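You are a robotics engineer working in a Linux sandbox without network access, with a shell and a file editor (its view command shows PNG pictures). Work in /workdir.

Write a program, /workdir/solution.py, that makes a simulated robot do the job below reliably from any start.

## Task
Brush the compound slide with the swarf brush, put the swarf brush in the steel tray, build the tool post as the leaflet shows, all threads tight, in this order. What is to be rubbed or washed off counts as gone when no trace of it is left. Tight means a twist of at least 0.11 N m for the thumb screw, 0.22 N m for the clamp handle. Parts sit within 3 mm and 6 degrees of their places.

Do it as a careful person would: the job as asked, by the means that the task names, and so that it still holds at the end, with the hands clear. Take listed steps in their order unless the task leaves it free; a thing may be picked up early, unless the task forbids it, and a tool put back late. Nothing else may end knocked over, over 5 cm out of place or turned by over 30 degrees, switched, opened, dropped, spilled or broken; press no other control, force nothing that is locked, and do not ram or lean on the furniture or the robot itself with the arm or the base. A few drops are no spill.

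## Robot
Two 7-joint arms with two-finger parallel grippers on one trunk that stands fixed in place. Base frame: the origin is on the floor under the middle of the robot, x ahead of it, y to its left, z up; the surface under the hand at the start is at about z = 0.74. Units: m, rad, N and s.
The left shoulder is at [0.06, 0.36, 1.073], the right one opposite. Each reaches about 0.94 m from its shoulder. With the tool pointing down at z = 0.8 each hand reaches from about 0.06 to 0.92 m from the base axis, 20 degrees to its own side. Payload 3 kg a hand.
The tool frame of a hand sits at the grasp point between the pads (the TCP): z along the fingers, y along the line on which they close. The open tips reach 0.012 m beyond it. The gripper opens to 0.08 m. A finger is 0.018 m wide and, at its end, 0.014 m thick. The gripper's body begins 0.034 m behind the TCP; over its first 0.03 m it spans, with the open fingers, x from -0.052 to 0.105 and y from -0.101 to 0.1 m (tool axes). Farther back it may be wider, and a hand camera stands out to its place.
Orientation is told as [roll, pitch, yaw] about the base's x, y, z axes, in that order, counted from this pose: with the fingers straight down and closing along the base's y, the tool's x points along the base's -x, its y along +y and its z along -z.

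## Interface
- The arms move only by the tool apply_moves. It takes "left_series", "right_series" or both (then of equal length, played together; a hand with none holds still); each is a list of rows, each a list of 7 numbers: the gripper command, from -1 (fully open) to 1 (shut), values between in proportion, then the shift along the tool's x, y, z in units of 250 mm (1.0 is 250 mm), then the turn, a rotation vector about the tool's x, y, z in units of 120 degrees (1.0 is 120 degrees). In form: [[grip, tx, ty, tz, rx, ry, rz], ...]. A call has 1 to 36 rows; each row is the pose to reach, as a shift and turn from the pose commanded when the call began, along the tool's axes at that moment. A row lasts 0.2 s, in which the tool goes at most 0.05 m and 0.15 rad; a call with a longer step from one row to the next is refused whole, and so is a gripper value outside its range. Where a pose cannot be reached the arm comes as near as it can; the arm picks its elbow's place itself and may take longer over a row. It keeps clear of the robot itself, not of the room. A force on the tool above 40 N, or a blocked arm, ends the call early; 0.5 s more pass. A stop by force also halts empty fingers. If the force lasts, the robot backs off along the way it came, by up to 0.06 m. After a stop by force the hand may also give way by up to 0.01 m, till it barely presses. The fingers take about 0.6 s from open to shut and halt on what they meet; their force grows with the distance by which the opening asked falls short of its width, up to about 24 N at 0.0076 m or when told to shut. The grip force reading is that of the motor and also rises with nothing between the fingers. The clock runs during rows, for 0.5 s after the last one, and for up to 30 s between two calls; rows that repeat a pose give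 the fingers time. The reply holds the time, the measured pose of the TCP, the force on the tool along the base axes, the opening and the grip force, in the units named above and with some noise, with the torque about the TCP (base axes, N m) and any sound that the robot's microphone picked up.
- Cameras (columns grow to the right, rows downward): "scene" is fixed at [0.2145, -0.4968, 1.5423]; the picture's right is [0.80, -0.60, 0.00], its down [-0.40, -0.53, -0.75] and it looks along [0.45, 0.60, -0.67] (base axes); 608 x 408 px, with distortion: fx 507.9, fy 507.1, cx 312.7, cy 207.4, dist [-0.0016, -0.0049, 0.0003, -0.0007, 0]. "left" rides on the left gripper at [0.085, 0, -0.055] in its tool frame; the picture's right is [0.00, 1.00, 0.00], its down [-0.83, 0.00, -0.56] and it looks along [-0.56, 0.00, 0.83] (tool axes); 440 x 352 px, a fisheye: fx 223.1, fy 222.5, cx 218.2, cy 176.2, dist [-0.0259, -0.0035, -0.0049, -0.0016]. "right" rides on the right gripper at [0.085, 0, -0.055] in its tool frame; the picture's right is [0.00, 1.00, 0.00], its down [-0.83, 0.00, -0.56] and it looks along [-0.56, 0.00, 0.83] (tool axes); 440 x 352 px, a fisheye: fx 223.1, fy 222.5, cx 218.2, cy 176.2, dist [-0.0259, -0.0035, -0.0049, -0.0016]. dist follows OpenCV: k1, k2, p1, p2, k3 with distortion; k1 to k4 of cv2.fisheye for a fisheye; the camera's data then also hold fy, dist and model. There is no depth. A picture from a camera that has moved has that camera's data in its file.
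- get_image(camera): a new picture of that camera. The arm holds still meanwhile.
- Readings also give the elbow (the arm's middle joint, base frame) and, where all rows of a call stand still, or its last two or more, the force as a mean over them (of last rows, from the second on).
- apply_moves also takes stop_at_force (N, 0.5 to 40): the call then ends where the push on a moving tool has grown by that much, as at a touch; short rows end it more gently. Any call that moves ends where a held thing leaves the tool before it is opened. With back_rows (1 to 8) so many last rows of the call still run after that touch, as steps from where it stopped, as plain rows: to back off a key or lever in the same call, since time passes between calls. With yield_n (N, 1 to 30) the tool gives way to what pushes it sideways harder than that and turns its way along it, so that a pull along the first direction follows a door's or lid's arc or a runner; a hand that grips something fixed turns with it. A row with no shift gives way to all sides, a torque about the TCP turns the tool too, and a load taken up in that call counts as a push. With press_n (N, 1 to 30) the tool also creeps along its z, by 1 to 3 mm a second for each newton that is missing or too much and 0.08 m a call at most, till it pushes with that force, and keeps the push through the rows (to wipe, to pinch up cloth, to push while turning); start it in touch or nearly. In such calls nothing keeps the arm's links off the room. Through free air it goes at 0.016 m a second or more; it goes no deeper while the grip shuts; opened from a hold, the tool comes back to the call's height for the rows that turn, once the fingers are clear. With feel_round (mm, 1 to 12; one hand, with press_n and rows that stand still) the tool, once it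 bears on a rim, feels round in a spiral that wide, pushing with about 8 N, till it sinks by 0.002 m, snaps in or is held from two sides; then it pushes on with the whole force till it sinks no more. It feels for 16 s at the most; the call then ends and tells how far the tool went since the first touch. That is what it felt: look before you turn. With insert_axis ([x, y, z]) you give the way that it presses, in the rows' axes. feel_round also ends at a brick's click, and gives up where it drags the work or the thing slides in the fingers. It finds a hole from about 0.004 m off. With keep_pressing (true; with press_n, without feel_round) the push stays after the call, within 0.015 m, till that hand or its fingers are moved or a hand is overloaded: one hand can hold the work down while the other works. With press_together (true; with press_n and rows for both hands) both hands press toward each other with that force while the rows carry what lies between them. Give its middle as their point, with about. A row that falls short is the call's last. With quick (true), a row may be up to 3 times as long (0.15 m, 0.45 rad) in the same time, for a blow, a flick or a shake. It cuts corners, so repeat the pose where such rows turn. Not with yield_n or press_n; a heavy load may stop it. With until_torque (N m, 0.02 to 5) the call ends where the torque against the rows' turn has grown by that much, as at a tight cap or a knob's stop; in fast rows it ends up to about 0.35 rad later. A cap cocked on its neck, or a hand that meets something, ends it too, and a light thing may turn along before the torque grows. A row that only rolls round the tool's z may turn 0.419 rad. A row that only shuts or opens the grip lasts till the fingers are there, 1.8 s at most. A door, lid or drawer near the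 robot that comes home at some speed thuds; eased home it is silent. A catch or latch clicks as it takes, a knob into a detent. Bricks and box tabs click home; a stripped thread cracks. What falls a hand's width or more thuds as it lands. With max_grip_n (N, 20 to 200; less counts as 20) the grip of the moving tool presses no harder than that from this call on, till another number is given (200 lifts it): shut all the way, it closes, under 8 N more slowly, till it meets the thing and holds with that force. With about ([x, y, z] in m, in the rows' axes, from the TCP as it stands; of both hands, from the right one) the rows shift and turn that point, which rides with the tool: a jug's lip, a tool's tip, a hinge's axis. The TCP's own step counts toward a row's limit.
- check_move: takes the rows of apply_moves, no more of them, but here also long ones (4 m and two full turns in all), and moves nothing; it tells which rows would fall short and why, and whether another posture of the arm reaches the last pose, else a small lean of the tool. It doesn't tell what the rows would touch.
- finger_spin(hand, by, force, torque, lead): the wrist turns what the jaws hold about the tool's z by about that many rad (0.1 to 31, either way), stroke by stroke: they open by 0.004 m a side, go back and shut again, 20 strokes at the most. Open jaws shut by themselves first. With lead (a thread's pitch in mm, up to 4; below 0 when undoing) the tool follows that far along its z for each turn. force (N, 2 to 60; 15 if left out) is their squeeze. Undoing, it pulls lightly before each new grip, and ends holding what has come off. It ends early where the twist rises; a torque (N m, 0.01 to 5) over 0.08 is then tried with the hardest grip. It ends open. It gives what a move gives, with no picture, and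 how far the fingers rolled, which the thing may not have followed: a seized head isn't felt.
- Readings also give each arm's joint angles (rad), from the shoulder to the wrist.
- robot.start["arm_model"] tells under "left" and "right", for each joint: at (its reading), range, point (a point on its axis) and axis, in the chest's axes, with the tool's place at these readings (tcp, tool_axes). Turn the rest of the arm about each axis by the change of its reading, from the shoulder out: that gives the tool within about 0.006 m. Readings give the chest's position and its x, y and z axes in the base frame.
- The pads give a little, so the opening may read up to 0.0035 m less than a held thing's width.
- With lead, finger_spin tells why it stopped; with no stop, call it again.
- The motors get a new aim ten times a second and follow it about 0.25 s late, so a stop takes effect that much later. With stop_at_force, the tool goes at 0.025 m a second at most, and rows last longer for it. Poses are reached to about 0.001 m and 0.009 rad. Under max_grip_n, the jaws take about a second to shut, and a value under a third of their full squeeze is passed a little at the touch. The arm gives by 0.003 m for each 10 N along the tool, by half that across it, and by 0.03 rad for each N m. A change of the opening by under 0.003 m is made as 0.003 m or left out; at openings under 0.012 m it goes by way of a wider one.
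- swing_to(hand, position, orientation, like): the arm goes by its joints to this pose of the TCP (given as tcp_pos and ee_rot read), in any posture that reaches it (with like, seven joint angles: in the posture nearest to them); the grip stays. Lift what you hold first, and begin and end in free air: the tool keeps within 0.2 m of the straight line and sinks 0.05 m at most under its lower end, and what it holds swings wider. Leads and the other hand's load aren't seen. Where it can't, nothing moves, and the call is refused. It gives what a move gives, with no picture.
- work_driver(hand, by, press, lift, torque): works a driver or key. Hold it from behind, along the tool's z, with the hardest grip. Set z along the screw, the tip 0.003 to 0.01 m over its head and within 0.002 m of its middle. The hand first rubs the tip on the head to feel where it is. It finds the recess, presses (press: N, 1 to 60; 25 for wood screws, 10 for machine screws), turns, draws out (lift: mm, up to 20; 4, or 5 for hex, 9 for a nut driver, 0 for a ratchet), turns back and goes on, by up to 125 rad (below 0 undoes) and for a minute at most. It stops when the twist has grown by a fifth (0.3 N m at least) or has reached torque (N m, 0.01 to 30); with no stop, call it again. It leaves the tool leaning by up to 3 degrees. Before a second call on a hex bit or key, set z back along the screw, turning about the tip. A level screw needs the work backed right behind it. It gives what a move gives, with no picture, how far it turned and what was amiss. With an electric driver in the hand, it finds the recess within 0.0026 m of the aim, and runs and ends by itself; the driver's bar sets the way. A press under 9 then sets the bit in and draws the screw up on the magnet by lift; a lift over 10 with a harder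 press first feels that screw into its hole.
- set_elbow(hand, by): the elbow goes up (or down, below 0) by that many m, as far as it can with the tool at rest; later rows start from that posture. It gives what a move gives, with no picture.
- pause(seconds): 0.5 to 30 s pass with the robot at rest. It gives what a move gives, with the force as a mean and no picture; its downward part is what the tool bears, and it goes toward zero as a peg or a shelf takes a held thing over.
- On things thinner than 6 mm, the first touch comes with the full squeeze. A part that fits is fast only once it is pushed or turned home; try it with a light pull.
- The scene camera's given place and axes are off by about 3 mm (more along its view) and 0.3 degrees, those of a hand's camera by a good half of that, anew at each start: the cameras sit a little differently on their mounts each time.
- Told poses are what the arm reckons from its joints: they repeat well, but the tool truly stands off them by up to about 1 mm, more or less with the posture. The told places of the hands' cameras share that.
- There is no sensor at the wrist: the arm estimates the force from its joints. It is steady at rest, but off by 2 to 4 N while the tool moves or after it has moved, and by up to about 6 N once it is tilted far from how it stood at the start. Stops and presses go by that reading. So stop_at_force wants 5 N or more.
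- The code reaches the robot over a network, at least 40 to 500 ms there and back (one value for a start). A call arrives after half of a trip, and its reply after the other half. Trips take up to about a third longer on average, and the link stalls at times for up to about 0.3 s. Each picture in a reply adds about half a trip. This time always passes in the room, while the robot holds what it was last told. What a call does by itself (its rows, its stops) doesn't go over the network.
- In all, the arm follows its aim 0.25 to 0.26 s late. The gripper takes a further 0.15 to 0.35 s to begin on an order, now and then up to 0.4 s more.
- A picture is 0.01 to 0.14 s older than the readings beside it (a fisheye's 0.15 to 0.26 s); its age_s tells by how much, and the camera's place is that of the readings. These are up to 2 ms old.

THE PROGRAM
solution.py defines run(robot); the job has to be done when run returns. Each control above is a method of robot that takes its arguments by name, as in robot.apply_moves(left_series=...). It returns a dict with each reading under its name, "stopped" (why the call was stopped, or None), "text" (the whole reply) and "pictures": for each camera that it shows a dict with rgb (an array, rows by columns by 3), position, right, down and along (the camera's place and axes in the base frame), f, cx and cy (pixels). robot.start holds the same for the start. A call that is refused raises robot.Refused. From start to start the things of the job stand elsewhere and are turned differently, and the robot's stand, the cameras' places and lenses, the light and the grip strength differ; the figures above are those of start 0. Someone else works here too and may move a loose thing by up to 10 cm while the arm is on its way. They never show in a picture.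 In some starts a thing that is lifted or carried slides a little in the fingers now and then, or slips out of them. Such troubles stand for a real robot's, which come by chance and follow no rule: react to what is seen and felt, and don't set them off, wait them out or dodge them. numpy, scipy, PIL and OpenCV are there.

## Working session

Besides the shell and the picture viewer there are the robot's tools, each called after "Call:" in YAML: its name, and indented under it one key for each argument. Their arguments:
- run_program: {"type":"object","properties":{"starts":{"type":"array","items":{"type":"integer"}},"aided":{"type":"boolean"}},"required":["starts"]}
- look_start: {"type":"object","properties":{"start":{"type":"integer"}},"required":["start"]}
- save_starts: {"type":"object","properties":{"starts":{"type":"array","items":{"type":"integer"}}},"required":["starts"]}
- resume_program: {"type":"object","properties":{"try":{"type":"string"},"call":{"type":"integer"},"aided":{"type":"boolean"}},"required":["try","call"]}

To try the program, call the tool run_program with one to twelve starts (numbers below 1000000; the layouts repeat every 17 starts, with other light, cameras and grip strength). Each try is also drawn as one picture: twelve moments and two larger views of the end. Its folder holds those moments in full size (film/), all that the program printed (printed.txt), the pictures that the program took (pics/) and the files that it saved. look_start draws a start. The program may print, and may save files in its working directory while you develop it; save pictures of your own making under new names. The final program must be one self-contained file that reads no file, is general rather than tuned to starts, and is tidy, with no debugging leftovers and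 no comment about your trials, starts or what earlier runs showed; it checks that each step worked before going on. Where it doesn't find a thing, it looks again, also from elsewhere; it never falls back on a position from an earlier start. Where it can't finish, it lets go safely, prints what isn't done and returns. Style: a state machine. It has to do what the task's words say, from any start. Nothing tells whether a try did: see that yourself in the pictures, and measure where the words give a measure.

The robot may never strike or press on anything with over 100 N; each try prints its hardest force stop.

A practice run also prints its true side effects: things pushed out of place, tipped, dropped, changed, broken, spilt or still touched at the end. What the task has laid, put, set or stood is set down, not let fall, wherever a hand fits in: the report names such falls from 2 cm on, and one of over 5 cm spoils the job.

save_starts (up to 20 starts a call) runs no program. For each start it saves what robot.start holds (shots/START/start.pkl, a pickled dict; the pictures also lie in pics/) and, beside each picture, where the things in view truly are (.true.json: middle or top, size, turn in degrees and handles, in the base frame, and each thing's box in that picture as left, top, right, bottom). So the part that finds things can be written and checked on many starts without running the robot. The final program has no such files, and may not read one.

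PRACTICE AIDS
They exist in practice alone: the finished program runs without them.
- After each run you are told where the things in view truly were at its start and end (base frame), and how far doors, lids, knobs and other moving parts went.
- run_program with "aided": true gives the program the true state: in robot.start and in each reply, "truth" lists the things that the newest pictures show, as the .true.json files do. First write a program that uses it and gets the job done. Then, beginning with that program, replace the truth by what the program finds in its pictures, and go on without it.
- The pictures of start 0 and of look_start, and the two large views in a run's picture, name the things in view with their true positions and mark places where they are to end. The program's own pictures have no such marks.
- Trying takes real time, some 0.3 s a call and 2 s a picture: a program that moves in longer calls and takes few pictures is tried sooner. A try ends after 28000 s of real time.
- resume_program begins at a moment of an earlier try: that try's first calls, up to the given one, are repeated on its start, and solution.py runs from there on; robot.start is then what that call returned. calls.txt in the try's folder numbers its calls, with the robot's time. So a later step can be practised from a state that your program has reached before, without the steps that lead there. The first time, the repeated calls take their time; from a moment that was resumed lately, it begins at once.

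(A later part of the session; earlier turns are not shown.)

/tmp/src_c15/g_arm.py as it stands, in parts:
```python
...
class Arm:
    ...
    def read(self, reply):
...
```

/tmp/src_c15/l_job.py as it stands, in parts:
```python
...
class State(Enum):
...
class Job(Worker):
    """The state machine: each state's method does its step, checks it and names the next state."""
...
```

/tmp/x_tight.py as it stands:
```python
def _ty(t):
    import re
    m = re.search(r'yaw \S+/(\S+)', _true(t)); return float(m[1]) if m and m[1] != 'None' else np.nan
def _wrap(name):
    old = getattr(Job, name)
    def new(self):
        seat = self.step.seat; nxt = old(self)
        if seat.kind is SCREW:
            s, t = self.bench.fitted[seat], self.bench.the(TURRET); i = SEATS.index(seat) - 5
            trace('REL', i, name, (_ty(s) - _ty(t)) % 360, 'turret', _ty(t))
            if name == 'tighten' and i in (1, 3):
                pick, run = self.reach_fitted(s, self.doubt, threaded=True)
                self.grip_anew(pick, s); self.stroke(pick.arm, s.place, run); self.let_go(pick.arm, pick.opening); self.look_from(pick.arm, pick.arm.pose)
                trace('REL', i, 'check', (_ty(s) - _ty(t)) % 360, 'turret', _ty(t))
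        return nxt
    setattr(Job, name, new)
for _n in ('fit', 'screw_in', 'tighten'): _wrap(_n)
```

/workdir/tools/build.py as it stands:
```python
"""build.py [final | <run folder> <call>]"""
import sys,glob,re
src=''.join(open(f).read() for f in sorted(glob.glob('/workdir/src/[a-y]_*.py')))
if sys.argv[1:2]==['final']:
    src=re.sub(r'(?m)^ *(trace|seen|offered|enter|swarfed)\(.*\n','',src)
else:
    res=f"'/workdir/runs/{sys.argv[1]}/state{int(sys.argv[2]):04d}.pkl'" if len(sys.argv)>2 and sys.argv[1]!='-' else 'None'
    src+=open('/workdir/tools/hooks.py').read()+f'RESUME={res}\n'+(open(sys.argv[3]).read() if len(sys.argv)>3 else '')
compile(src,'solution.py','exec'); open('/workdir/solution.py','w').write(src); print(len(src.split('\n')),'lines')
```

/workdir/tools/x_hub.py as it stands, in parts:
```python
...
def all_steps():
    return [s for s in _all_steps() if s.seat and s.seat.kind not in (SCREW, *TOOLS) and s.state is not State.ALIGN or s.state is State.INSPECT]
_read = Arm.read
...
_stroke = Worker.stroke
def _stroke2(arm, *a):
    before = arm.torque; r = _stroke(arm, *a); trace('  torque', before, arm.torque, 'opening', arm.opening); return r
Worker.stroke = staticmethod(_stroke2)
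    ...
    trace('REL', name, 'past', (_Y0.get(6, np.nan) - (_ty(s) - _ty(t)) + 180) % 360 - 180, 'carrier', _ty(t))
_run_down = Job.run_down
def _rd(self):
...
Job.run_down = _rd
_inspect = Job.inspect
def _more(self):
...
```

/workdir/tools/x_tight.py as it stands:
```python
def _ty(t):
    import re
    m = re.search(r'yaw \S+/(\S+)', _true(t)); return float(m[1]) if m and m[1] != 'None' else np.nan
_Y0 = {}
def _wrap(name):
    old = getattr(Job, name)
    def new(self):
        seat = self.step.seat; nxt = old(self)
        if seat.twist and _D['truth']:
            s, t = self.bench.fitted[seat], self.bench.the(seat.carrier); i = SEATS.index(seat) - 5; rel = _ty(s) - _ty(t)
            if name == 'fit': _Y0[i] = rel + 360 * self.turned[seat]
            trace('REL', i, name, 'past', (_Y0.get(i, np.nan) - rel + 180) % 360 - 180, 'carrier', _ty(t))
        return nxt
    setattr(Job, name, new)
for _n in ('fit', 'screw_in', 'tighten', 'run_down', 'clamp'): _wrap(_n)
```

```bash
cd /workdir; python3 - <<'E'
s=open('tools/x_hub.py').read()
s=s[:s.index('_inspect = Job.inspect')]
s=s.replace("def _stroke2(arm, *a):\n    before = arm.torque; r = _stroke(arm, *a)","def _stroke2(arm, *a, **k):\n    before = arm.torque; r = _stroke(arm, *a, **k)")
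s=s.replace("and s.state is not State.ALIGN or","or")
open('tools/x_hub.py','w').write(s)
t=open('tools/x_tight.py').read()
t+=s[s.index('_run_down = Job.run_down'):]
open('tools/x_tight.py','w').write(t)
E
cat tools/x_hub.py | tail -22; python3 tools/build.py - 0 tools/x_hub.py; cat tools/hooks.py
```

```text
        return nxt
    setattr(Job, name, new)
for _n in ('fit', 'screw_in', 'tighten', 'run_down', 'clamp'): _wrap(_n)
_all_steps = all_steps
def all_steps():
    return [s for s in _all_steps() if s.seat and s.seat.kind not in (SCREW, *TOOLS) or s.state is State.INSPECT]
_read = Arm.read
def _read2(self, reply):
    _read(self, reply); self.torque = np.array(reply[f'{self.side}_wrist_torque'])
Arm.read = _read2
_stroke = Worker.stroke
def _stroke2(arm, *a, **k):
    before = arm.torque; r = _stroke(arm, *a, **k); trace('  torque', before, arm.torque, 'opening', arm.opening); return r
Worker.stroke = staticmethod(_stroke2)
def _rel(self, name):
    s, t = self.bench.fitted[SEATS[-1]], self.bench.the(SLIDE)
    trace('REL', name, 'past', (_Y0.get(6, np.nan) - (_ty(s) - _ty(t)) + 180) % 360 - 180, 'carrier', _ty(t))
_run_down = Job.run_down
def _rd(self):
    if not self.turned[SEATS[-1]]: _Y0[6] = _Y0.get(6, np.nan) + self.count_turn(SEATS[-1])
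    return _run_down(self)
Job.run_down = _rd
2725 lines


# ================= development hooks (not part of the final program)
import pickle, time, os, sys, traceback
np.set_printoptions(precision=2, suppress=True, linewidth=200)
_log = open('log.txt', 'w'); _D = dict(n=0, t=0.0, truth=[], seen=0, t0=time.time())
def trace(*a):
    if isinstance(a[0], str) and a[0] == 'SETBACK' and not isinstance(a[1], Setback): a += ('BUG', traceback.format_exc())
    print(f"[{_D['n']} {_D['t']:.0f}s]", *[np.round(x, 2) if isinstance(x, (np.ndarray, float)) else x for x in a], file=_log, flush=True)
def offered(*a): pass
_SW = []
def swarfed(light, band):
    _SW.append(np.vstack([np.exp(light) * 1.5, 128 + band * 900]).clip(0, 255).astype(np.uint8)); cv2.imwrite('sw.png', np.hstack(_SW))
def notes(text): return ' | '.join(l for l in text.split('\n') if not l.startswith(('left_', 'right_', 'chest', 'time')) and 'joints allow' not in l)[:300]
_NAMES = {'steel tray': 'tray', 'blue turning tool': 'blue tool', 'red turning tool': 'red tool'}
_MID = {'thumb screw': (0, 0, -15), 'compound slide': (-60, 0, 22.3), 'tray': (0, 0, 9), 'swarf brush': (-30, 0, 0), 'blue tool': (3, 0, 0), 'red tool': (3, 0, 0), 'clamp handle': (33, 0, 9)}
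def _true(t):
    c = point_in(t.pose, _MID.get(t.kind.name, (0, 0, 0))); best = None
    for x in _D['truth']:
        if _NAMES.get(x['name'], x['name']) == t.kind.name and 'centre' in x:
            e = c - np.array(x['centre']) * 1000
            if best is None or norm(e) < norm(best[0]): best = (e, x)
    return '' if best is None else f"err {best[0].round(1)} tilt {angle_between(t.pose[:3, 2], UP):.0f}/{best[1].get('tilt')} yaw {heading(t.pose):.0f}/{best[1].get('yaw')} z {best[1]['centre'][2]} {best[1].get('now', '')}"
def truth_of(arm, t): return ''
def seen(tag, views, things, scene):
    ims = []
    for v in views[:4]:
        c = v.project(things[0].place); half = int(np.clip(things[0].kind.radius * 1.3 * 223 / norm(v.eye - things[0].place), 40, 130)); s = 160 / half
        M = np.array([[s, 0, -(c[0] - half) * s], [0, s, -(c[1] - half) * s]])
        im = cv2.warpAffine(v.rgb.astype(np.uint8), M, (320, 320), flags=cv2.INTER_CUBIC)
        for t in things:
            for u in v.project(find_edges(v, t, scene + things, 2).points) @ M[:, :2].T + M[:, 2]: cv2.circle(im, (int(u[0] * 8), int(u[1] * 8)), 6, (0, 255, 255), -1, cv2.LINE_AA, 3)
        ims.append(im)
    cv2.imwrite(f"v{_D['n']:04d}_{tag}_{things[0].kind.name.split()[-1]}_{_D['seen']}.png", np.hstack(ims)[:, :, ::-1]); _D['seen'] += 1
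    if _D['truth']: trace('     truth', things[0].kind.name, _true(things[0]))
_view = Arm.view; _meta = open('views.pkl', 'wb')
def _logged_view(arm, picture=None):
    v = _view(arm, picture)
    pickle.dump(dict(n=_D['n'], side=arm.side, told=v.told, rgb=cv2.imencode('.png', v.rgb.round().astype(np.uint8))[1], hand=arm.pose, opening=arm.opening, hold=arm.hold, load=arm.load and arm.load.kind.name, lens=arm.lens.pose, truth=_D['truth']), _meta); _meta.flush()
    return v
Arm.view = _logged_view
class _Spy:
    def __init__(s, robot): s.robot, s.start, s.Refused = robot, robot.start, robot.Refused
    def __getattr__(s, name):
        def call(**k):
            r = getattr(s.robot, name)(**k); _D['n'] += 1; _D['t'] = r.get('time', _D['t']) or _D['t']
            if name == 'get_image' and r.get('truth'): _D['truth'] = r['truth']['things'] if isinstance(r['truth'], dict) else r['truth']
            if name != 'get_image' and (any(w in r['text'] for w in ('out of reach', 'other arm', 'sound', 'heard', 'microphone')) or r['stopped'] and 'stop_at_force' not in k and 'feel_round' not in k): trace('   !!', r['stopped'], notes(r['text']))
            return r
        return call
_SHARED = {f'k{k.name}': k for k in globals().copy().values() if isinstance(k, Kind)} | {f's{i}': s for i, s in enumerate(SEATS)}
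class _P(pickle.Pickler):
    def persistent_id(s, o):
        if isinstance(o, _Spy): return 'robot'
        return next((n for n, x in _SHARED.items() if x is o), None) if isinstance(o, (Kind, Seat)) else None
    def reducer_override(s, o):
        if isinstance(o, type) and o.__name__ in globals() and globals()[o.__name__] is o and o.__module__ == __name__: return eval, (f'__import__("builtins")._G["{o.__name__}"]',)
        return NotImplemented
import builtins; builtins._G = globals()
def enter(job, state):
    trace('====', state.name, (job.step.seat.kind.name if job.step and job.step.seat else ''), f"real {time.time() - _D['t0']:.0f}s")
    with open(f"state{_D['n']:04d}.pkl", 'wb') as f: _P(f).dump((job.__dict__, state.name))
def run(robot):
    spy = _Spy(robot)
    try:
        if RESUME:
            u = pickle.Unpickler(open(RESUME, 'rb')); u.persistent_load = lambda n: spy if n == 'robot' else _SHARED[n]
            job = Job.__new__(Job); d, name = u.load(); job.__dict__.update(d); _D['n'] = int(RESUME[-8:-4]); vars(job.bench).setdefault('mirages', [])
            Job.orient = lambda self: State[name]; globals().get('experiment', Job.run)(job)
        else: Job(spy).run()
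    except Exception:
        trace(traceback.format_exc()); raise
    trace('END', f"real {time.time() - _D['t0']:.0f}s")
```

Call:
run_program:
  starts: [24,30,65,34]
  aided: true

```text
start 24: the program ran to its end; ended at 1123 s after 502 calls; force stops 0; side effects: none; picture: runs/046_start24/film.png
truly, at the start (base frame, m): swarf brush middle [0.66, 0.301, 0.768], turned -90.0 degrees; compound slide middle [0.77, 0.074, 0.803], turned -90.0 degrees; post tray top [0.745, 0.437, 0.759], turned -90.0 degrees; index pin middle [0.849, 0.16, 0.765], turned 104.0 degrees; centre sleeve middle [0.757, -0.262, 0.761], turned 4.0 degrees; tool turret middle [0.822, 0.267, 0.776], turned 87.0 degrees; blue turning tool middle [0.783, 0.347, 0.768], turned -90.0 degrees; red turning tool middle [0.782, -0.085, 0.768], turned 90.0 degrees; thrust washer middle [0.66, -0.143, 0.764], turned -90.0 degrees; spacing collar middle [0.621, -0.228, 0.762], turned 20.0 degrees; thumb screw middle [0.843, 0.029, 0.762], turned -50.0 degrees; thumb screw middle [0.597, 0.314, 0.755], turned 164.0 degrees; thumb screw middle [0.576, 0.091, 0.747], turned 152.0 degrees; thumb screw middle [0.617, 0.007, 0.762], turned 104.0 degrees; clamp handle middle [0.815, -0.245, 0.761], turned 122.0 degrees; green brush bristles middle [0.66, 0.199, 0.769], turned to 0.6 degrees (shut 0.0, open 50.0)
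truly, at the end (base frame, m): swarf brush middle [0.66, 0.301, 0.768], turned -90.0 degrees; compound slide middle [0.77, 0.075, 0.803], turned -90.0 degrees; post tray top [0.745, 0.437, 0.759], turned -90.0 degrees; tool turret middle [0.771, 0.135, 0.802], turned 90.0 degrees; blue turning tool middle [0.783, 0.347, 0.768], turned -90.0 degrees; red turning tool middle [0.782, -0.085, 0.768], turned 90.0 degrees; thrust washer middle [0.77, 0.135, 0.825], turned -65.0 degrees; spacing collar middle [0.771, 0.136, 0.834], turned 54.0 degrees; thumb screw middle [0.843, 0.029, 0.762], turned -51.0 degrees; thumb screw middle [0.66, 0.137, 0.776], turned -146.0 degrees; thumb screw middle [0.576, 0.091, 0.747], turned 152.0 degrees; thumb screw middle [0.617, 0.007, 0.762], turned 103.0 degrees; clamp handle middle [0.749, 0.16, 0.868], turned 131.0 degrees; steel tray middle [0.745, 0.437, 0.764], turned -90.0 degrees
truly, parts that move: green brush bristles turns from 0 (shut) to 50 (open) degrees: 0.6 at the start, 0.6 to 0.6 on the way, 0.6 at the end
fit: the left arm was held up: stopped in row 8 (left hand): the held thing left the tool; the commanded pose is now the measured one
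fit: the fingers do not get round the thing
The job is done.

start 30: the program ran to its end; ended at 789 s after 336 calls; force stops 0; side effects: none; picture: runs/046_start30/film.png
truly, at the start (base frame, m): swarf brush middle [0.66, 0.25, 0.768], turned -90.0 degrees; compound slide middle [0.77, 0.024, 0.803], turned -90.0 degrees; post tray top [0.745, 0.387, 0.759], turned -90.0 degrees; index pin middle [0.629, 0.124, 0.765], turned -40.0 degrees; centre sleeve middle [0.688, -0.293, 0.776], turned -72.0 degrees; tool turret middle [0.58, 0.014, 0.77], turned -111.0 degrees; blue turning tool middle [0.783, 0.297, 0.768], turned -90.0 degrees; red turning tool middle [0.782, -0.135, 0.768], turned 90.0 degrees; thrust washer middle [0.66, -0.193, 0.764], turned -90.0 degrees; spacing collar middle [0.879, -0.225, 0.762], turned 154.0 degrees; thumb screw middle [0.669, -0.125, 0.762], turned -147.0 degrees; thumb screw middle [0.871, -0.077, 0.762], turned -85.0 degrees; thumb screw middle [0.735, 0.23, 0.762], turned -158.0 degrees; thumb screw middle [0.589, 0.239, 0.747], turned -170.0 degrees; clamp handle middle [0.594, -0.164, 0.759], turned 79.0 degrees
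truly, at the end (base frame, m): swarf brush middle [0.66, 0.25, 0.768], turned -90.0 degrees; compound slide middle [0.77, 0.025, 0.803], turned -90.0 degrees; post tray top [0.745, 0.387, 0.759], turned -90.0 degrees; tool turret middle [0.77, 0.084, 0.802], turned -90.0 degrees; blue turning tool middle [0.783, 0.297, 0.768], turned -90.0 degrees; red turning tool middle [0.782, -0.135, 0.768], turned 90.0 degrees; thrust washer middle [0.77, 0.085, 0.825], turned -61.0 degrees; spacing collar middle [0.77, 0.085, 0.834], turned 173.0 degrees; thumb screw middle [0.669, -0.125, 0.762], turned -147.0 degrees; thumb screw middle [0.871, -0.077, 0.762], turned -84.0 degrees; thumb screw middle [0.735, 0.23, 0.762], turned -156.0 degrees; thumb screw middle [0.589, 0.239, 0.747], turned -170.0 degrees; clamp handle middle [0.737, 0.092, 0.868], turned 168.0 degrees; steel tray middle [0.745, 0.387, 0.764], turned -90.0 degrees
truly, parts that move: green brush bristles turns from 0 (shut) to 50 (open) degrees: 0.6 at the start, 0.6 to 0.6 on the way, 0.6 at the end
The job is done.

start 65: the program ran to its end; ended at 903 s after 405 calls; force stops 0; side effects: none; picture: runs/046_start65/film.png
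truly, at the start (base frame, m): swarf brush middle [0.66, 0.3, 0.768], turned -90.0 degrees; compound slide middle [0.77, 0.074, 0.803], turned -90.0 degrees; post tray top [0.745, 0.437, 0.759], turned -90.0 degrees; index pin middle [0.607, 0.148, 0.765], turned -80.0 degrees; centre sleeve middle [0.783, -0.242, 0.776], turned -121.0 degrees; tool turret middle [0.764, 0.255, 0.776], turned -60.0 degrees; blue turning tool middle [0.783, 0.347, 0.768], turned -90.0 degrees; red turning tool middle [0.782, -0.085, 0.768], turned 90.0 degrees; thrust washer middle [0.66, -0.143, 0.764], turned -90.0 degrees; spacing collar middle [0.672, -0.263, 0.752], turned -1.0 degrees; thumb screw middle [0.868, 0.364, 0.762], turned -123.0 degrees; thumb screw middle [0.603, 0.074, 0.758], turned 147.0 degrees; thumb screw middle [0.855, 0.198, 0.762], turned 12.0 degrees; thumb screw middle [0.681, -0.006, 0.762], turned -105.0 degrees; clamp handle middle [0.8, -0.16, 0.781], turned 0.0 degrees; green brush bristles middle [0.66, 0.199, 0.769], turned to 0.6 degrees (shut 0.0, open 50.0)
truly, at the end (base frame, m): swarf brush middle [0.66, 0.3, 0.768], turned -90.0 degrees; compound slide middle [0.77, 0.074, 0.803], turned -90.0 degrees; post tray top [0.745, 0.437, 0.759], turned -90.0 degrees; tool turret middle [0.771, 0.135, 0.802], turned -90.0 degrees; blue turning tool middle [0.783, 0.347, 0.768], turned -90.0 degrees; red turning tool middle [0.782, -0.085, 0.768], turned 90.0 degrees; thrust washer middle [0.771, 0.134, 0.825], turned -64.0 degrees; spacing collar middle [0.77, 0.135, 0.834], turned 28.0 degrees; thumb screw middle [0.868, 0.364, 0.762], turned -123.0 degrees; thumb screw middle [0.66, 0.135, 0.776], turned -163.0 degrees; thumb screw middle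 [0.855, 0.198, 0.762], turned 12.0 degrees; thumb screw middle [0.681, -0.006, 0.762], turned -112.0 degrees; clamp handle middle [0.802, 0.143, 0.868], turned 16.0 degrees; steel tray middle [0.745, 0.437, 0.764], turned -90.0 degrees
truly, parts that move: green brush bristles turns from 0 (shut) to 50 (open) degrees: 0.6 at the start, 0.6 to 0.6 on the way, 0.6 at the end
fit: the right arm was held up: stopped in row 7 (right hand): the held thing left the tool; the commanded pose is now the measured one
The job is done.

start 34: the program ran to its end; ended at 914 s after 358 calls; force stops 0; side effects: none; picture: runs/046_start34/film.png
truly, at the start (base frame, m): swarf brush middle [0.66, 0.3, 0.768], turned -90.0 degrees; compound slide middle [0.77, 0.074, 0.803], turned -90.0 degrees; post tray top [0.745, 0.437, 0.759], turned -90.0 degrees; index pin middle [0.626, -0.073, 0.765], turned -56.0 degrees; centre sleeve middle [0.771, -0.24, 0.776], turned 130.0 degrees; tool turret middle [0.853, 0.29, 0.776], turned -174.0 degrees; blue turning tool middle [0.783, 0.347, 0.768], turned -90.0 degrees; red turning tool middle [0.782, -0.085, 0.768], turned 90.0 degrees; thrust washer middle [0.66, -0.143, 0.764], turned -90.0 degrees; spacing collar middle [0.66, -0.232, 0.762], turned -120.0 degrees; thumb screw middle [0.871, -0.027, 0.762], turned -71.0 degrees; thumb screw middle [0.599, -0.172, 0.756], turned 123.0 degrees; thumb screw middle [0.628, 0.019, 0.762], turned 149.0 degrees; thumb screw middle [0.749, 0.269, 0.762], turned 117.0 degrees; clamp handle middle [0.8, -0.16, 0.781], turned 0.0 degrees; green brush bristles middle [0.66, 0.199, 0.769], turned to 0.6 degrees (shut 0.0, open 50.0)
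truly, at the end (base frame, m): swarf brush middle [0.66, 0.3, 0.768], turned -90.0 degrees; compound slide middle [0.771, 0.074, 0.803], turned -90.0 degrees; post tray top [0.745, 0.437, 0.759], turned -90.0 degrees; tool turret middle [0.77, 0.134, 0.802], turned 180.0 degrees; blue turning tool middle [0.783, 0.347, 0.768], turned -90.0 degrees; red turning tool middle [0.782, -0.085, 0.768], turned 90.0 degrees; thrust washer middle [0.77, 0.134, 0.825], turned -61.0 degrees; spacing collar middle [0.771, 0.134, 0.834], turned -87.0 degrees; thumb screw middle [0.871, -0.027, 0.762], turned -71.0 degrees; thumb screw middle [0.659, 0.136, 0.776], turned -159.0 degrees; thumb screw middle [0.628, 0.018, 0.762], turned 148.0 degrees; thumb screw middle [0.749, 0.269, 0.762], turned 117.0 degrees; clamp handle middle [0.792, 0.159, 0.868], turned 50.0 degrees; steel tray middle [0.745, 0.437, 0.764], turned -90.0 degrees
truly, parts that move: green brush bristles turns from 0 (shut) to 50 (open) degrees: 0.6 at the start, 0.6 to 0.6 on the way, 0.6 at the end
The job is done.
```

```bash
cd /workdir; for s in 24 30 65 34; do echo == $s; sed -n '/==== FIT clamp handle/,$p' runs/046_start$s/log.txt | grep -E 'SETBACK|REL|turned|====|pulled|\] stroke|torque|grip clamp' | awk '/==== RUN_DOWN/{rd=1} /==== ALIGN/{rd=0} {if(!rd || /turned|REL|SETBACK/) print}' | cut -c1-140; done
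```

```text
== 24
[305 658s] ==== FIT clamp handle real 735s
[318 696s] grip clamp handle 27.4 for 28.0 [-0.3 -0.8  2.1]
[338 752s] grip clamp handle 27.8 for 28.0 [-0.7  0.1  0.3]
[344 768s] stroke 0.6 75 75.54 force [ 4.8 -0.7  1.2] 
[344 768s]   torque [ 0.22 -0.33  0.05] [-0.36 -0.09 -0.45] opening 27.8
[345 770s] pulled True 5.01 [ 2.3 -0.1 -0.9]
[349 775s] REL 6 fit past 0.0 carrier -90.0
[349 775s] turned 73.56 past -1366.44
[349 775s] turned 0.0 past -1366.44
[363 808s] turned 182.03 past -1184.41
[375 835s] turned 180.39 past -1004.02
[387 863s] turned 180.26 past -823.76
[399 891s] turned 180.51 past -643.25
[411 919s] turned 180.52 past -462.73
[423 947s] turned 179.76 past -282.98
[435 975s] turned 175.74 past -107.24
[446 1000s] turned 72.47 past -34.76
[446 1000s] REL 6 run_down past -36.44 carrier -90.0
[446 1000s] ==== ALIGN tool turret real 1181s
[453 1011s] ==== CLAMP clamp handle real 1191s
[453 1011s] turned 0.0 past -34.76
[458 1026s] grip clamp handle 27.4 [-0.1 -1.6  0.1]
[459 1031s]    !! stopped in row 20 (left hand): the torque grew by the amount asked; the commanded pose is now the measured one stopped in 
[459 1031s] stroke 0.6 119.76 92.31 force [-0.5 -0.7  0. ] STOP
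[459 1031s]   torque [0.04 0.01 0.18] [ 0.09  0.1  -0.45] opening 27.8
[463 1036s] turned 60.54 past 25.77
[468 1050s] grip clamp handle 27.4 [ 0.2 -0.4  0.2]
[469 1053s]    !! stopped in row 11 (left hand): the torque grew by the amount asked; the commanded pose is now the measured one stopped in 
[469 1053s] stroke 0.6 59.23 48.73 force [-1.8 -0.2  0.3] STOP
[469 1053s]   torque [0.49 0.11 0.06] [ 0.06  0.1  -0.13] opening 27.4
[473 1058s] turned 3.38 past 29.16
[479 1077s] grip clamp handle 27.8 [-3.1  0.7  0.1]
[480 1079s]    !! stopped in row 5 (left hand): the torque grew by the amount asked; the commanded pose is now the measured one stopped in r
[480 1079s] stroke 0.6 55.84 13.18 force [ 0.2 -3.2 -1. ] STOP
[480 1079s]   torque [-0.03  0.16 -0.12] [ 0.33  0.17 -0.34] opening 27.8
[484 1084s] turned 7.33 past 36.49
[489 1097s] grip clamp handle 27.8 [-2.7 -0.3 -0.4]
[490 1099s]    !! stopped in row 4 (left hand): the torque grew by the amount asked; the commanded pose is now the measured one stopped in r
[490 1099s] stroke 0.6 48.51 12.12 force [ 0.3 -1.5 -1.4] STOP
[490 1099s]   torque [0.13 0.27 0.09] [ 0.3   0.09 -0.22] opening 27.8
[494 1104s] turned -5.91 past 30.58
[494 1104s] REL 6 clamp past 32.56 carrier -90.0
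[494 1104s] ==== INSPECT  real 1330s
[501 1118s] ==== FINISH  real 1341s
== 30
[161 370s] ==== FIT clamp handle real 446s
[173 404s] grip clamp handle 27.6 for 28.0 [-3.9  0.6  2.8]
[179 421s] stroke 0.6 45 44.84 force [ 7.8  0.1 -1.2] 
[179 421s]   torque [-0.22 -0.03  0.27] [-0.02  0.12  0.22] opening 27.6
[180 423s] pulled True 4.9 [ 4.2 -1.7 -0.6]
[186 433s] REL 6 fit past 0.0 carrier -90.0
[186 433s] turned 46.24 past -1393.76
[186 433s] turned 0.0 past -1393.76
[198 461s] turned 103.26 past -1290.5
[208 485s] turned 105.5 past -1185.0
[218 510s] turned 105.22 past -1079.78
[232 546s] turned 180.01 past -899.77
[244 575s] turned 181.61 past -718.16
[256 604s] turned 178.71 past -539.45
[268 633s] turned 181.72 past -357.73
[280 662s] turned 178.79 past -178.94
[291 690s] turned 138.75 past -40.18
[291 690s] REL 6 run_down past -37.76 carrier -90.0
[291 690s] ==== ALIGN tool turret real 858s
[298 703s] ==== CLAMP clamp handle real 869s
[298 703s] turned 0.0 past -40.18
[303 718s] grip clamp handle 27.6 [-0.8  1.1  1.7]
[304 724s]    !! stopped in row 19 (left hand): the torque grew by the amount asked; the commanded pose is now the measured one stopped in r
[304 724s] stroke 0.6 125.18 88.01 force [ 1.4 -2.1 -0.4] STOP
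[304 724s]   torque [0.34 0.04 0.16] [0.44 0.18 0.01] opening 27.7
[308 729s] turned 58.63 past 18.45
[313 743s] grip clamp handle 27.6 [-1.1 -1.7 -1.2]
[314 745s]    !! stopped in row 9 (left hand): the torque grew by the amount asked; the commanded pose is now the measured one stopped in ro
[314 745s] stroke 0.6 66.55 35.88 force [ 2.9 -5.2  0.3] STOP
[314 745s]   torque [ 0.37 -0.14  0.4 ] [ 0.37 -0.07  0.27] opening 27.8
[318 751s] turned 6.59 past 25.04
[323 764s] grip clamp handle 27.6 [ 1.  -2.1 -0.3]
[324 766s]    !! stopped in row 7 (left hand): the torque grew by the amount asked; the commanded pose is now the measured one stopped in ro
[324 766s] stroke 0.6 59.96 25.15 force [-0.3 -1.5 -1.1] STOP
[324 766s]   torque [ 0.56 -0.12  0.21] [ 0.15 -0.17  0.2 ] opening 27.7
[328 772s] turned 2.06 past 27.09
[328 772s] REL 6 clamp past 28.24 carrier -90.0
[328 772s] ==== INSPECT  real 975s
[335 784s] ==== FINISH  real 985s
== 65
[188 413s] ==== FIT clamp handle real 484s
[201 444s] grip clamp handle 27.8 for 28.0 [-0.8 -1.4 -1.2]
[203 448s] SETBACK the right arm was held up: stopped in row 7 (right hand): the held thing left the tool; the commanded pose is now the mea
[203 448s] ==== RECOVER clamp handle real 526s
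[205 451s] ==== SURVEY clamp handle real 528s
[237 510s] ==== FIT clamp handle real 581s
[251 553s] grip clamp handle 27.5 for 28.0 [ 0.3 -1.  -0.9]
[257 569s] stroke 0.6 90 89.56 force [-4.6 -2.6 -2.2] 
[257 569s]   torque [ 0.26 -0.02  0.06] [0.29 0.11 0.07] opening 27.5
[258 571s] pulled True 4.9 [-0.6  0.6 -3.9]
[264 580s] REL 6 fit past 0.0 carrier -90.0
[264 580s] turned 89.37 past -1350.63
[264 580s] turned 0.0 past -1350.63
[278 615s] turned 179.52 past -1171.12
[290 642s] turned 180.32 past -990.8
[302 670s] turned 180.18 past -810.62
[314 699s] turned 180.04 past -630.58
[326 727s] turned 185.26 past -445.32
[338 755s] turned 174.99 past -270.33
[350 782s] turned 184.47 past -85.86
[350 782s] REL 6 run_down past -88.63 carrier -90.0
[350 782s] ==== ALIGN tool turret real 942s
[357 796s] ==== CLAMP clamp handle real 953s
[357 796s] turned 0.0 past -85.86
[362 812s] grip clamp handle 27.8 [-1.9 -1.3 -0.6]
[363 818s]    !! stopped in row 26 (left hand): the torque grew by the amount asked; the commanded pose is now the measured one stopped in r
[363 818s] stroke 0.6 170.86 123.14 force [ 0.3 -0.4 -1. ] STOP
[363 818s]   torque [ 0.12 -0.04  0.23] [0.19 0.09 0.2 ] opening 27.8
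[367 824s] turned 112.34 past 26.48
[372 837s] grip clamp handle 27.5 [ 1.3 -0.6  0.7]
[373 839s]    !! stopped in row 8 (left hand): the torque grew by the amount asked; the commanded pose is now the measured one stopped in ro
[373 839s] stroke 0.6 58.52 28.31 force [-3.6  0.2 -0.7] STOP
[373 839s]   torque [0.19 0.05 0.24] [ 0.15 -0.11  0.  ] opening 27.8
[377 844s] turned -3.0 past 23.48
[382 858s] grip clamp handle 27.8 [ 0.5 -0.1 -0.1]
[383 861s]    !! stopped in row 9 (left hand): the torque grew by the amount asked; the commanded pose is now the measured one stopped in ro
[383 861s] stroke 0.6 61.52 35.3 force [-0.6 -0.7 -0.4] STOP
[383 861s]   torque [ 0.35 -0.11  0.07] [0.05 0.11 0.02] opening 27.8
[387 866s] turned 4.96 past 28.44
[392 880s] grip clamp handle 27.8 [ 0.9 -0.8  0.8]
[393 882s]    !! stopped in row 7 (left hand): the torque grew by the amount asked; the commanded pose is now the measured one stopped in ro
[393 882s] stroke 0.6 56.56 29.39 force [-2.6  1.8 -0.7] STOP
[393 882s]   torque [ 0.04 -0.01  0.1 ] [-0.1  -0.09 -0.02] opening 27.8
[397 887s] turned 0.0 past 28.45
[397 887s] REL 6 clamp past 29.37 carrier -90.0
[397 887s] ==== INSPECT  real 1096s
[404 898s] ==== FINISH  real 1105s
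== 34
[192 484s] ==== FIT clamp handle real 579s
[205 521s] grip clamp handle 27.6 for 28.0 [ 0.5  1.4 -2.1]
[211 538s] stroke 0.6 75 75.26 force [ 5.   2.5 -5.4] 
[211 538s]   torque [-0.09  0.15  0.11] [-0.03 -0.06 -0.22] opening 27.6
[212 540s] pulled True 4.9 [-0.2  0.8 -6.7]
[216 546s] REL 6 fit past 0.0 carrier -90.0
[216 546s] turned 74.26 past -1365.74
[216 546s] turned 0.0 past -1365.74
[230 586s] turned 179.72 past -1186.02
[242 618s] turned 181.84 past -1004.18
[254 649s] turned 179.38 past -824.8
[266 681s] turned 177.3 past -647.5
[278 713s] turned 182.64 past -464.86
[290 745s] turned 182.1 past -282.75
[302 776s] turned 179.06 past -103.69
[313 804s] turned 61.56 past -42.13
[313 804s] REL 6 run_down past -40.74 carrier -90.0
[313 804s] ==== ALIGN tool turret real 1011s
[320 818s] ==== CLAMP clamp handle real 1022s
[320 818s] turned 0.0 past -42.13
[325 834s] grip clamp handle 27.6 [3.2 0.4 0.2]
[326 840s]    !! stopped in row 19 (left hand): the torque grew by the amount asked; the commanded pose is now the measured one stopped in r
[326 840s] stroke 0.6 127.13 85.99 force [-0.5  0.2  0.4] STOP
[326 840s]   torque [-0.27  0.04  0.  ] [ 0.05 -0.04 -0.07] opening 27.6
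[330 846s] turned 60.43 past 18.29
[335 861s] grip clamp handle 27.6 [ 0.  -1.1  2.7]
[336 864s]    !! stopped in row 9 (left hand): the torque grew by the amount asked; the commanded pose is now the measured one stopped in ro
[336 864s] stroke 0.6 66.71 36.16 force [-2.   1.9  0.6] STOP
[336 864s]   torque [-0.03  0.01  0.2 ] [-0.09 -0.09 -0.21] opening 27.6
[340 870s] turned 5.54 past 23.83
[345 886s] grip clamp handle 27.6 [0.7 1.5 0.8]
[346 889s]    !! stopped in row 7 (left hand): the torque grew by the amount asked; the commanded pose is now the measured one stopped in ro
[346 889s] stroke 0.6 61.17 29.39 force [-0.1  1.5  0.4] STOP
[346 889s]   torque [-0.23 -0.05 -0.01] [-0.21 -0.09 -0.09] opening 27.6
[350 895s] turned 1.23 past 25.06
[350 895s] REL 6 clamp past 24.26 carrier -90.0
[350 895s] ==== INSPECT  real 1160s
[357 908s] ==== FINISH  real 1171s
```

```bash
cd /workdir; for s in 57 40; do echo == $s; sed -n '/==== CLAMP clamp handle/,$p' runs/045_start$s/log.txt | grep -E 'SETBACK|REL|turned|====|pulled|\] stroke|torque|grip clamp|plan stroke|stepwise' | cut -c1-150; done; echo; grep 'plan stroke' runs/046_start34/log.txt | tail -5 | cut -c1-150;  grep 'plan stroke' runs/046_start24/log.txt | tail -5 | cut -c1-150
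```

```text
== 57
[461 1079s] ==== CLAMP clamp handle real 1404s
[461 1079s] turned 0.0 past -0.41
[461 1079s] plan stroke left 2.18 tilt 29.97 run 120 opening 41.1 [-1.23  0.86  6.85] 145.0
[466 1095s] grip clamp handle 27.1 [0.8 0.6 1. ]
[467 1101s] stroke 0.44 85.41 84.43 force [0.8 4.4 1.2] 
[467 1101s]   torque [-0.02 -0.26  0.12] [-0.53  0.18  0.29] opening 26.9
[473 1110s] turned 52.26 past 51.85
[473 1110s] plan stroke left 2.93 tilt 20.0 run 60 opening 41.1 [-0.84  0.59  7.07] 145.0
[478 1124s] grip clamp handle 26.9 [-1.4 -2.5  1.5]
[479 1125s]    !! stopped in row 2 (left hand): the torque grew by the amount asked; the commanded pose is now the measured one stopped in row 2 (left
[479 1125s] stroke 0.44 40.0 0.71 force [-1.7  1.4 -0.8] STOP
[479 1125s]   torque [-0.09  0.08 -0.15] [-0.12  0.03 -0.21] opening 26.9
[483 1130s] turned -3.97 past 47.88
[483 1130s] REL 6 clamp past 43.26 carrier -150.0
[483 1130s] ==== INSPECT  real 1480s
[483 1130s] plan stroke left 3.34 tilt 12.0 run 60 opening 41.1 [-0.94  0.66  9.63] 145.0
[488 1144s] grip clamp handle 26.9 [ 0.1 -1.4  0.7]
[489 1145s]    !! stopped in row 3 (left hand): the torque grew by the amount asked; the commanded pose is now the measured one stopped in row 3 (left
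[489 1145s] stroke 0.44 40.0 2.41 force [ 0.   0.5 -0.4] STOP
[489 1145s]   torque [ 0.08 -0.13  0.04] [ 0.01 -0.22 -0.16] opening 26.9
[493 1150s] turned -1.89 past 45.98
[493 1150s] REL again past 43.26 carrier -150.0
[493 1150s] plan stroke left 2.96 tilt 20.0 run 60 opening 41.1 [-0.84  0.59 -1.43] 145.0
[498 1164s] grip clamp handle 27.6 [1.2 1.  1.4]
[498 1164s] stepwise gap 10.0
[499 1165s] stroke 2 5 3.94 force [-1.4  0.5  0.9] 
[499 1165s]   torque [-0.26  0.15 -0.12] [-0.07  0.03  0.26] opening 27.6
[500 1166s] stroke 2 5 4.2 force [ 0.6 -0.3  0.7] 
[500 1166s]   torque [-0.07  0.03  0.26] [-0.03  0.03  0.15] opening 27.6
[501 1168s] stroke 2 5 4.41 force [ 0.5 -0.6  0.7] 
[501 1168s]   torque [-0.03  0.03  0.15] [-0.06 -0.02  0.11] opening 27.6
[502 1169s] stroke 2 5 4.41 force [ 0.  -1.   0.7] 
[502 1169s]   torque [-0.06 -0.02  0.11] [0.04 0.03 0.04] opening 27.6
[503 1170s] stroke 2 5 4.07 force [ 1.8 -1.8  1.2] 
[503 1170s]   torque [0.04 0.03 0.04] [ 0.16 -0.2   0.26] opening 27.6
[504 1172s] stroke 2 5 4.01 force [-0.1 -1.  -0.3] 
[504 1172s]   torque [ 0.16 -0.2   0.26] [-0.01 -0.18  0.21] opening 27.6
[505 1173s] stroke 2 5 3.93 force [-3.2  1.9  1.6] 
[505 1173s]   torque [-0.01 -0.18  0.21] [-0.12 -0.13  0.17] opening 27.6
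[506 1174s] stroke 2 5 4.28 force [-3.9  1.3  0.5] 
[506 1174s]   torque [-0.12 -0.13  0.17] [-0.05 -0.19  0.17] opening 27.6
[507 1176s] stroke 2 5 4.26 force [-1.7  2.2  0.9] 
[507 1176s]   torque [-0.05 -0.19  0.17] [-0.22  0.    0.11] opening 27.6
[508 1177s] stroke 2 5 4.24 force [-1.2  1.6  0. ] 
[508 1177s]   torque [-0.22  0.    0.11] [-0.09 -0.05  0.17] opening 27.6
[512 1182s] turned 3.56 past 49.55
[512 1182s] REL stepwise past 47.26 carrier -150.0
[519 1194s] ==== FINISH  real 1595s
== 40
[453 1226s] ==== CLAMP clamp handle real 1506s
[453 1226s] turned 0.0 past 1.99
[453 1226s] plan stroke left 3.53 tilt 0.14 run 180 opening 41.1 [-0.    0.    7.75] 145.0
[458 1245s] grip clamp handle 27.0 [-1.8 -1.4 -1.6]
[459 1248s]    !! stopped in row 10 (left hand): the torque grew by the amount asked; the commanded pose is now the measured one stopped in row 10 (le
[459 1248s] stroke 0.44 83.01 36.27 force [ 0.5 -2.1  0.5] STOP
[459 1248s]   torque [ 0.08  0.12 -0.06] [ 0.27  0.1  -0.23] opening 27.0
[463 1254s] turned 35.26 past 37.25
[463 1254s] plan stroke left 2.47 tilt 20.13 run 150 opening 41.1 [-0.84  0.59  7.07] 145.0
[468 1269s] grip clamp handle 27.3 [-0.3 -3.6 -0.2]
[469 1273s]    !! stopped in row 9 (left hand): the torque grew by the amount asked; the commanded pose is now the measured one stopped in row 9 (left
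[469 1273s] stroke 0.44 47.75 27.68 force [-3.5 -1.7  0.8] STOP
[469 1273s]   torque [0.35 0.13 0.14] [ 0.19  0.09 -0.13] opening 27.3
[473 1279s] turned 5.67 past 42.92
[473 1279s] plan stroke left 1.88 tilt 20.14 run 135 opening 41.1 [-0.84  0.59  7.07] 145.0
[478 1294s] grip clamp handle 27.3 [ 0.5 -1.8  0.2]
[479 1298s]    !! stopped in row 8 (left hand): the torque grew by the amount asked; the commanded pose is now the measured one stopped in row 8 (left
[479 1298s] stroke 0.44 42.08 24.34 force [-0.3 -2.6 -0.2] STOP
[479 1298s]   torque [0.09 0.14 0.08] [ 0.23  0.25 -0.06] opening 27.0
[483 1304s] turned 1.26 past 44.17
[483 1304s] REL 6 clamp past 44.99 carrier -147.0
[483 1304s] ==== INSPECT  real 1610s
[483 1304s] plan stroke left 2.08 tilt 20.14 run 135 opening 41.1 [-0.84  0.59  7.07] 145.0
[488 1318s] grip clamp handle 27.3 [ 0.5 -3.4  0.3]
[489 1322s]    !! stopped in row 9 (left hand): the torque grew by the amount asked; the commanded pose is now the measured one stopped in row 9 (left
[489 1322s] stroke 0.44 40.0 28.27 force [-2.2 -2.3  0.4] STOP
[489 1322s]   torque [ 0.2  -0.19  0.07] [0.29 0.12 0.12] opening 27.3
[493 1328s] turned 0.5 past 44.67
[493 1328s] REL again past 45.99 carrier -148.0
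[493 1328s] plan stroke left 2.44 tilt 20.14 run 135 opening 41.1 [-0.84  0.59  7.07] 145.0
[498 1343s] grip clamp handle 27.3 [-2.1  0.2 -2.5]
[498 1343s] stepwise gap 10.0
[499 1344s] stroke 2 5 4.12 force [ 0.8 -1.3 -1.4] 
[499 1344s]   torque [ 0.15  0.02 -0.08] [0.15 0.07 0.33] opening 27.3
[500 1346s] stroke 2 5 4.43 force [-2.5 -3.6 -0.1] 
[500 1346s]   torque [0.15 0.07 0.33] [ 0.19 -0.03  0.36] opening 27.3
[501 1347s] stroke 2 5 4.45 force [-2.9 -0.9  0.1] 
[501 1347s]   torque [ 0.19 -0.03  0.36] [ 0.01 -0.02  0.33] opening 27.3
[502 1349s] stroke 2 5 4.56 force [-4.  -2.  -0.3] 
[502 1349s]   torque [ 0.01 -0.02  0.33] [0.14 0.15 0.24] opening 27.3
[503 1350s] stroke 2 5 4.38 force [-6.7 -2.5  0.8] 
[503 1350s]   torque [0.14 0.15 0.24] [0.27 0.05 0.4 ] opening 27.3
[504 1352s] stroke 2 5 4.17 force [-7.8 -3.2 -1.2] 
[504 1352s]   torque [0.27 0.05 0.4 ] [ 0.3  -0.15  0.67] opening 27.3
[505 1354s] stroke 2 5 4.3 force [-9.4 -1.5 -0.5] 
[505 1354s]   torque [ 0.3  -0.15  0.67] [ 0.08 -0.15  0.51] opening 27.3
[506 1355s] stroke 2 5 4.13 force [-7.1 -2.4  0.4] 
[506 1355s]   torque [ 0.08 -0.15  0.51] [ 0.23 -0.06  0.53] opening 27.3
[507 1356s] stroke 2 5 4.19 force [-8.7 -1.3  1.1] 
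[507 1356s]   torque [ 0.23 -0.06  0.53] [-0.05 -0.23  0.27] opening 27.3
[508 1358s] stroke 2 5 4.4 force [-7.9 -0.1  0. ] 
[508 1358s]   torque [-0.05 -0.23  0.27] [-0.13 -0.1   0.36] opening 27.0
[512 1364s] turned 3.28 past 47.95
[512 1364s] REL stepwise past 48.99 carrier -149.0
[519 1378s] ==== FINISH  real 1725s

[290 745s] plan stroke left 0.92 tilt 0.02 run 180 opening 41.1 [-0.   0.   0.5] 180.0
[302 776s] plan stroke left 0.92 tilt 0.02 run 180 opening 41.1 [-0.   0.   0.5] 0.0
[320 818s] plan stroke left 1.44 tilt 11.98 run 180 opening 41.1 [ 0.   0.  -0.5] 145.0
[330 846s] plan stroke left 1.24 tilt 0.02 run 180 opening 41.1 [-0.   0.   0.5] 145.0
[340 870s] plan stroke left 1.24 tilt 0.02 run 180 opening 41.1 [-0.   0.   0.5] 145.0
[435 975s] plan stroke left 1.16 tilt 0.08 run 180 opening 41.1 [-0.   0.   0.5] -35.0
[453 1011s] plan stroke left 1.32 tilt 0.08 run 180 opening 41.1 [-0.   0.   0.5] -35.0
[463 1036s] plan stroke left 1.94 tilt 20.08 run 120 opening 41.1 [ 0.   0.  -0.5] -35.0
[473 1058s] plan stroke left 1.89 tilt 11.92 run 180 opening 41.1 [ 1.28 -0.89 -4.16] 145.0
[484 1084s] plan stroke left 1.7 tilt 11.92 run 180 opening 41.1 [ 1.28 -0.89 -4.16] 145.0
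```

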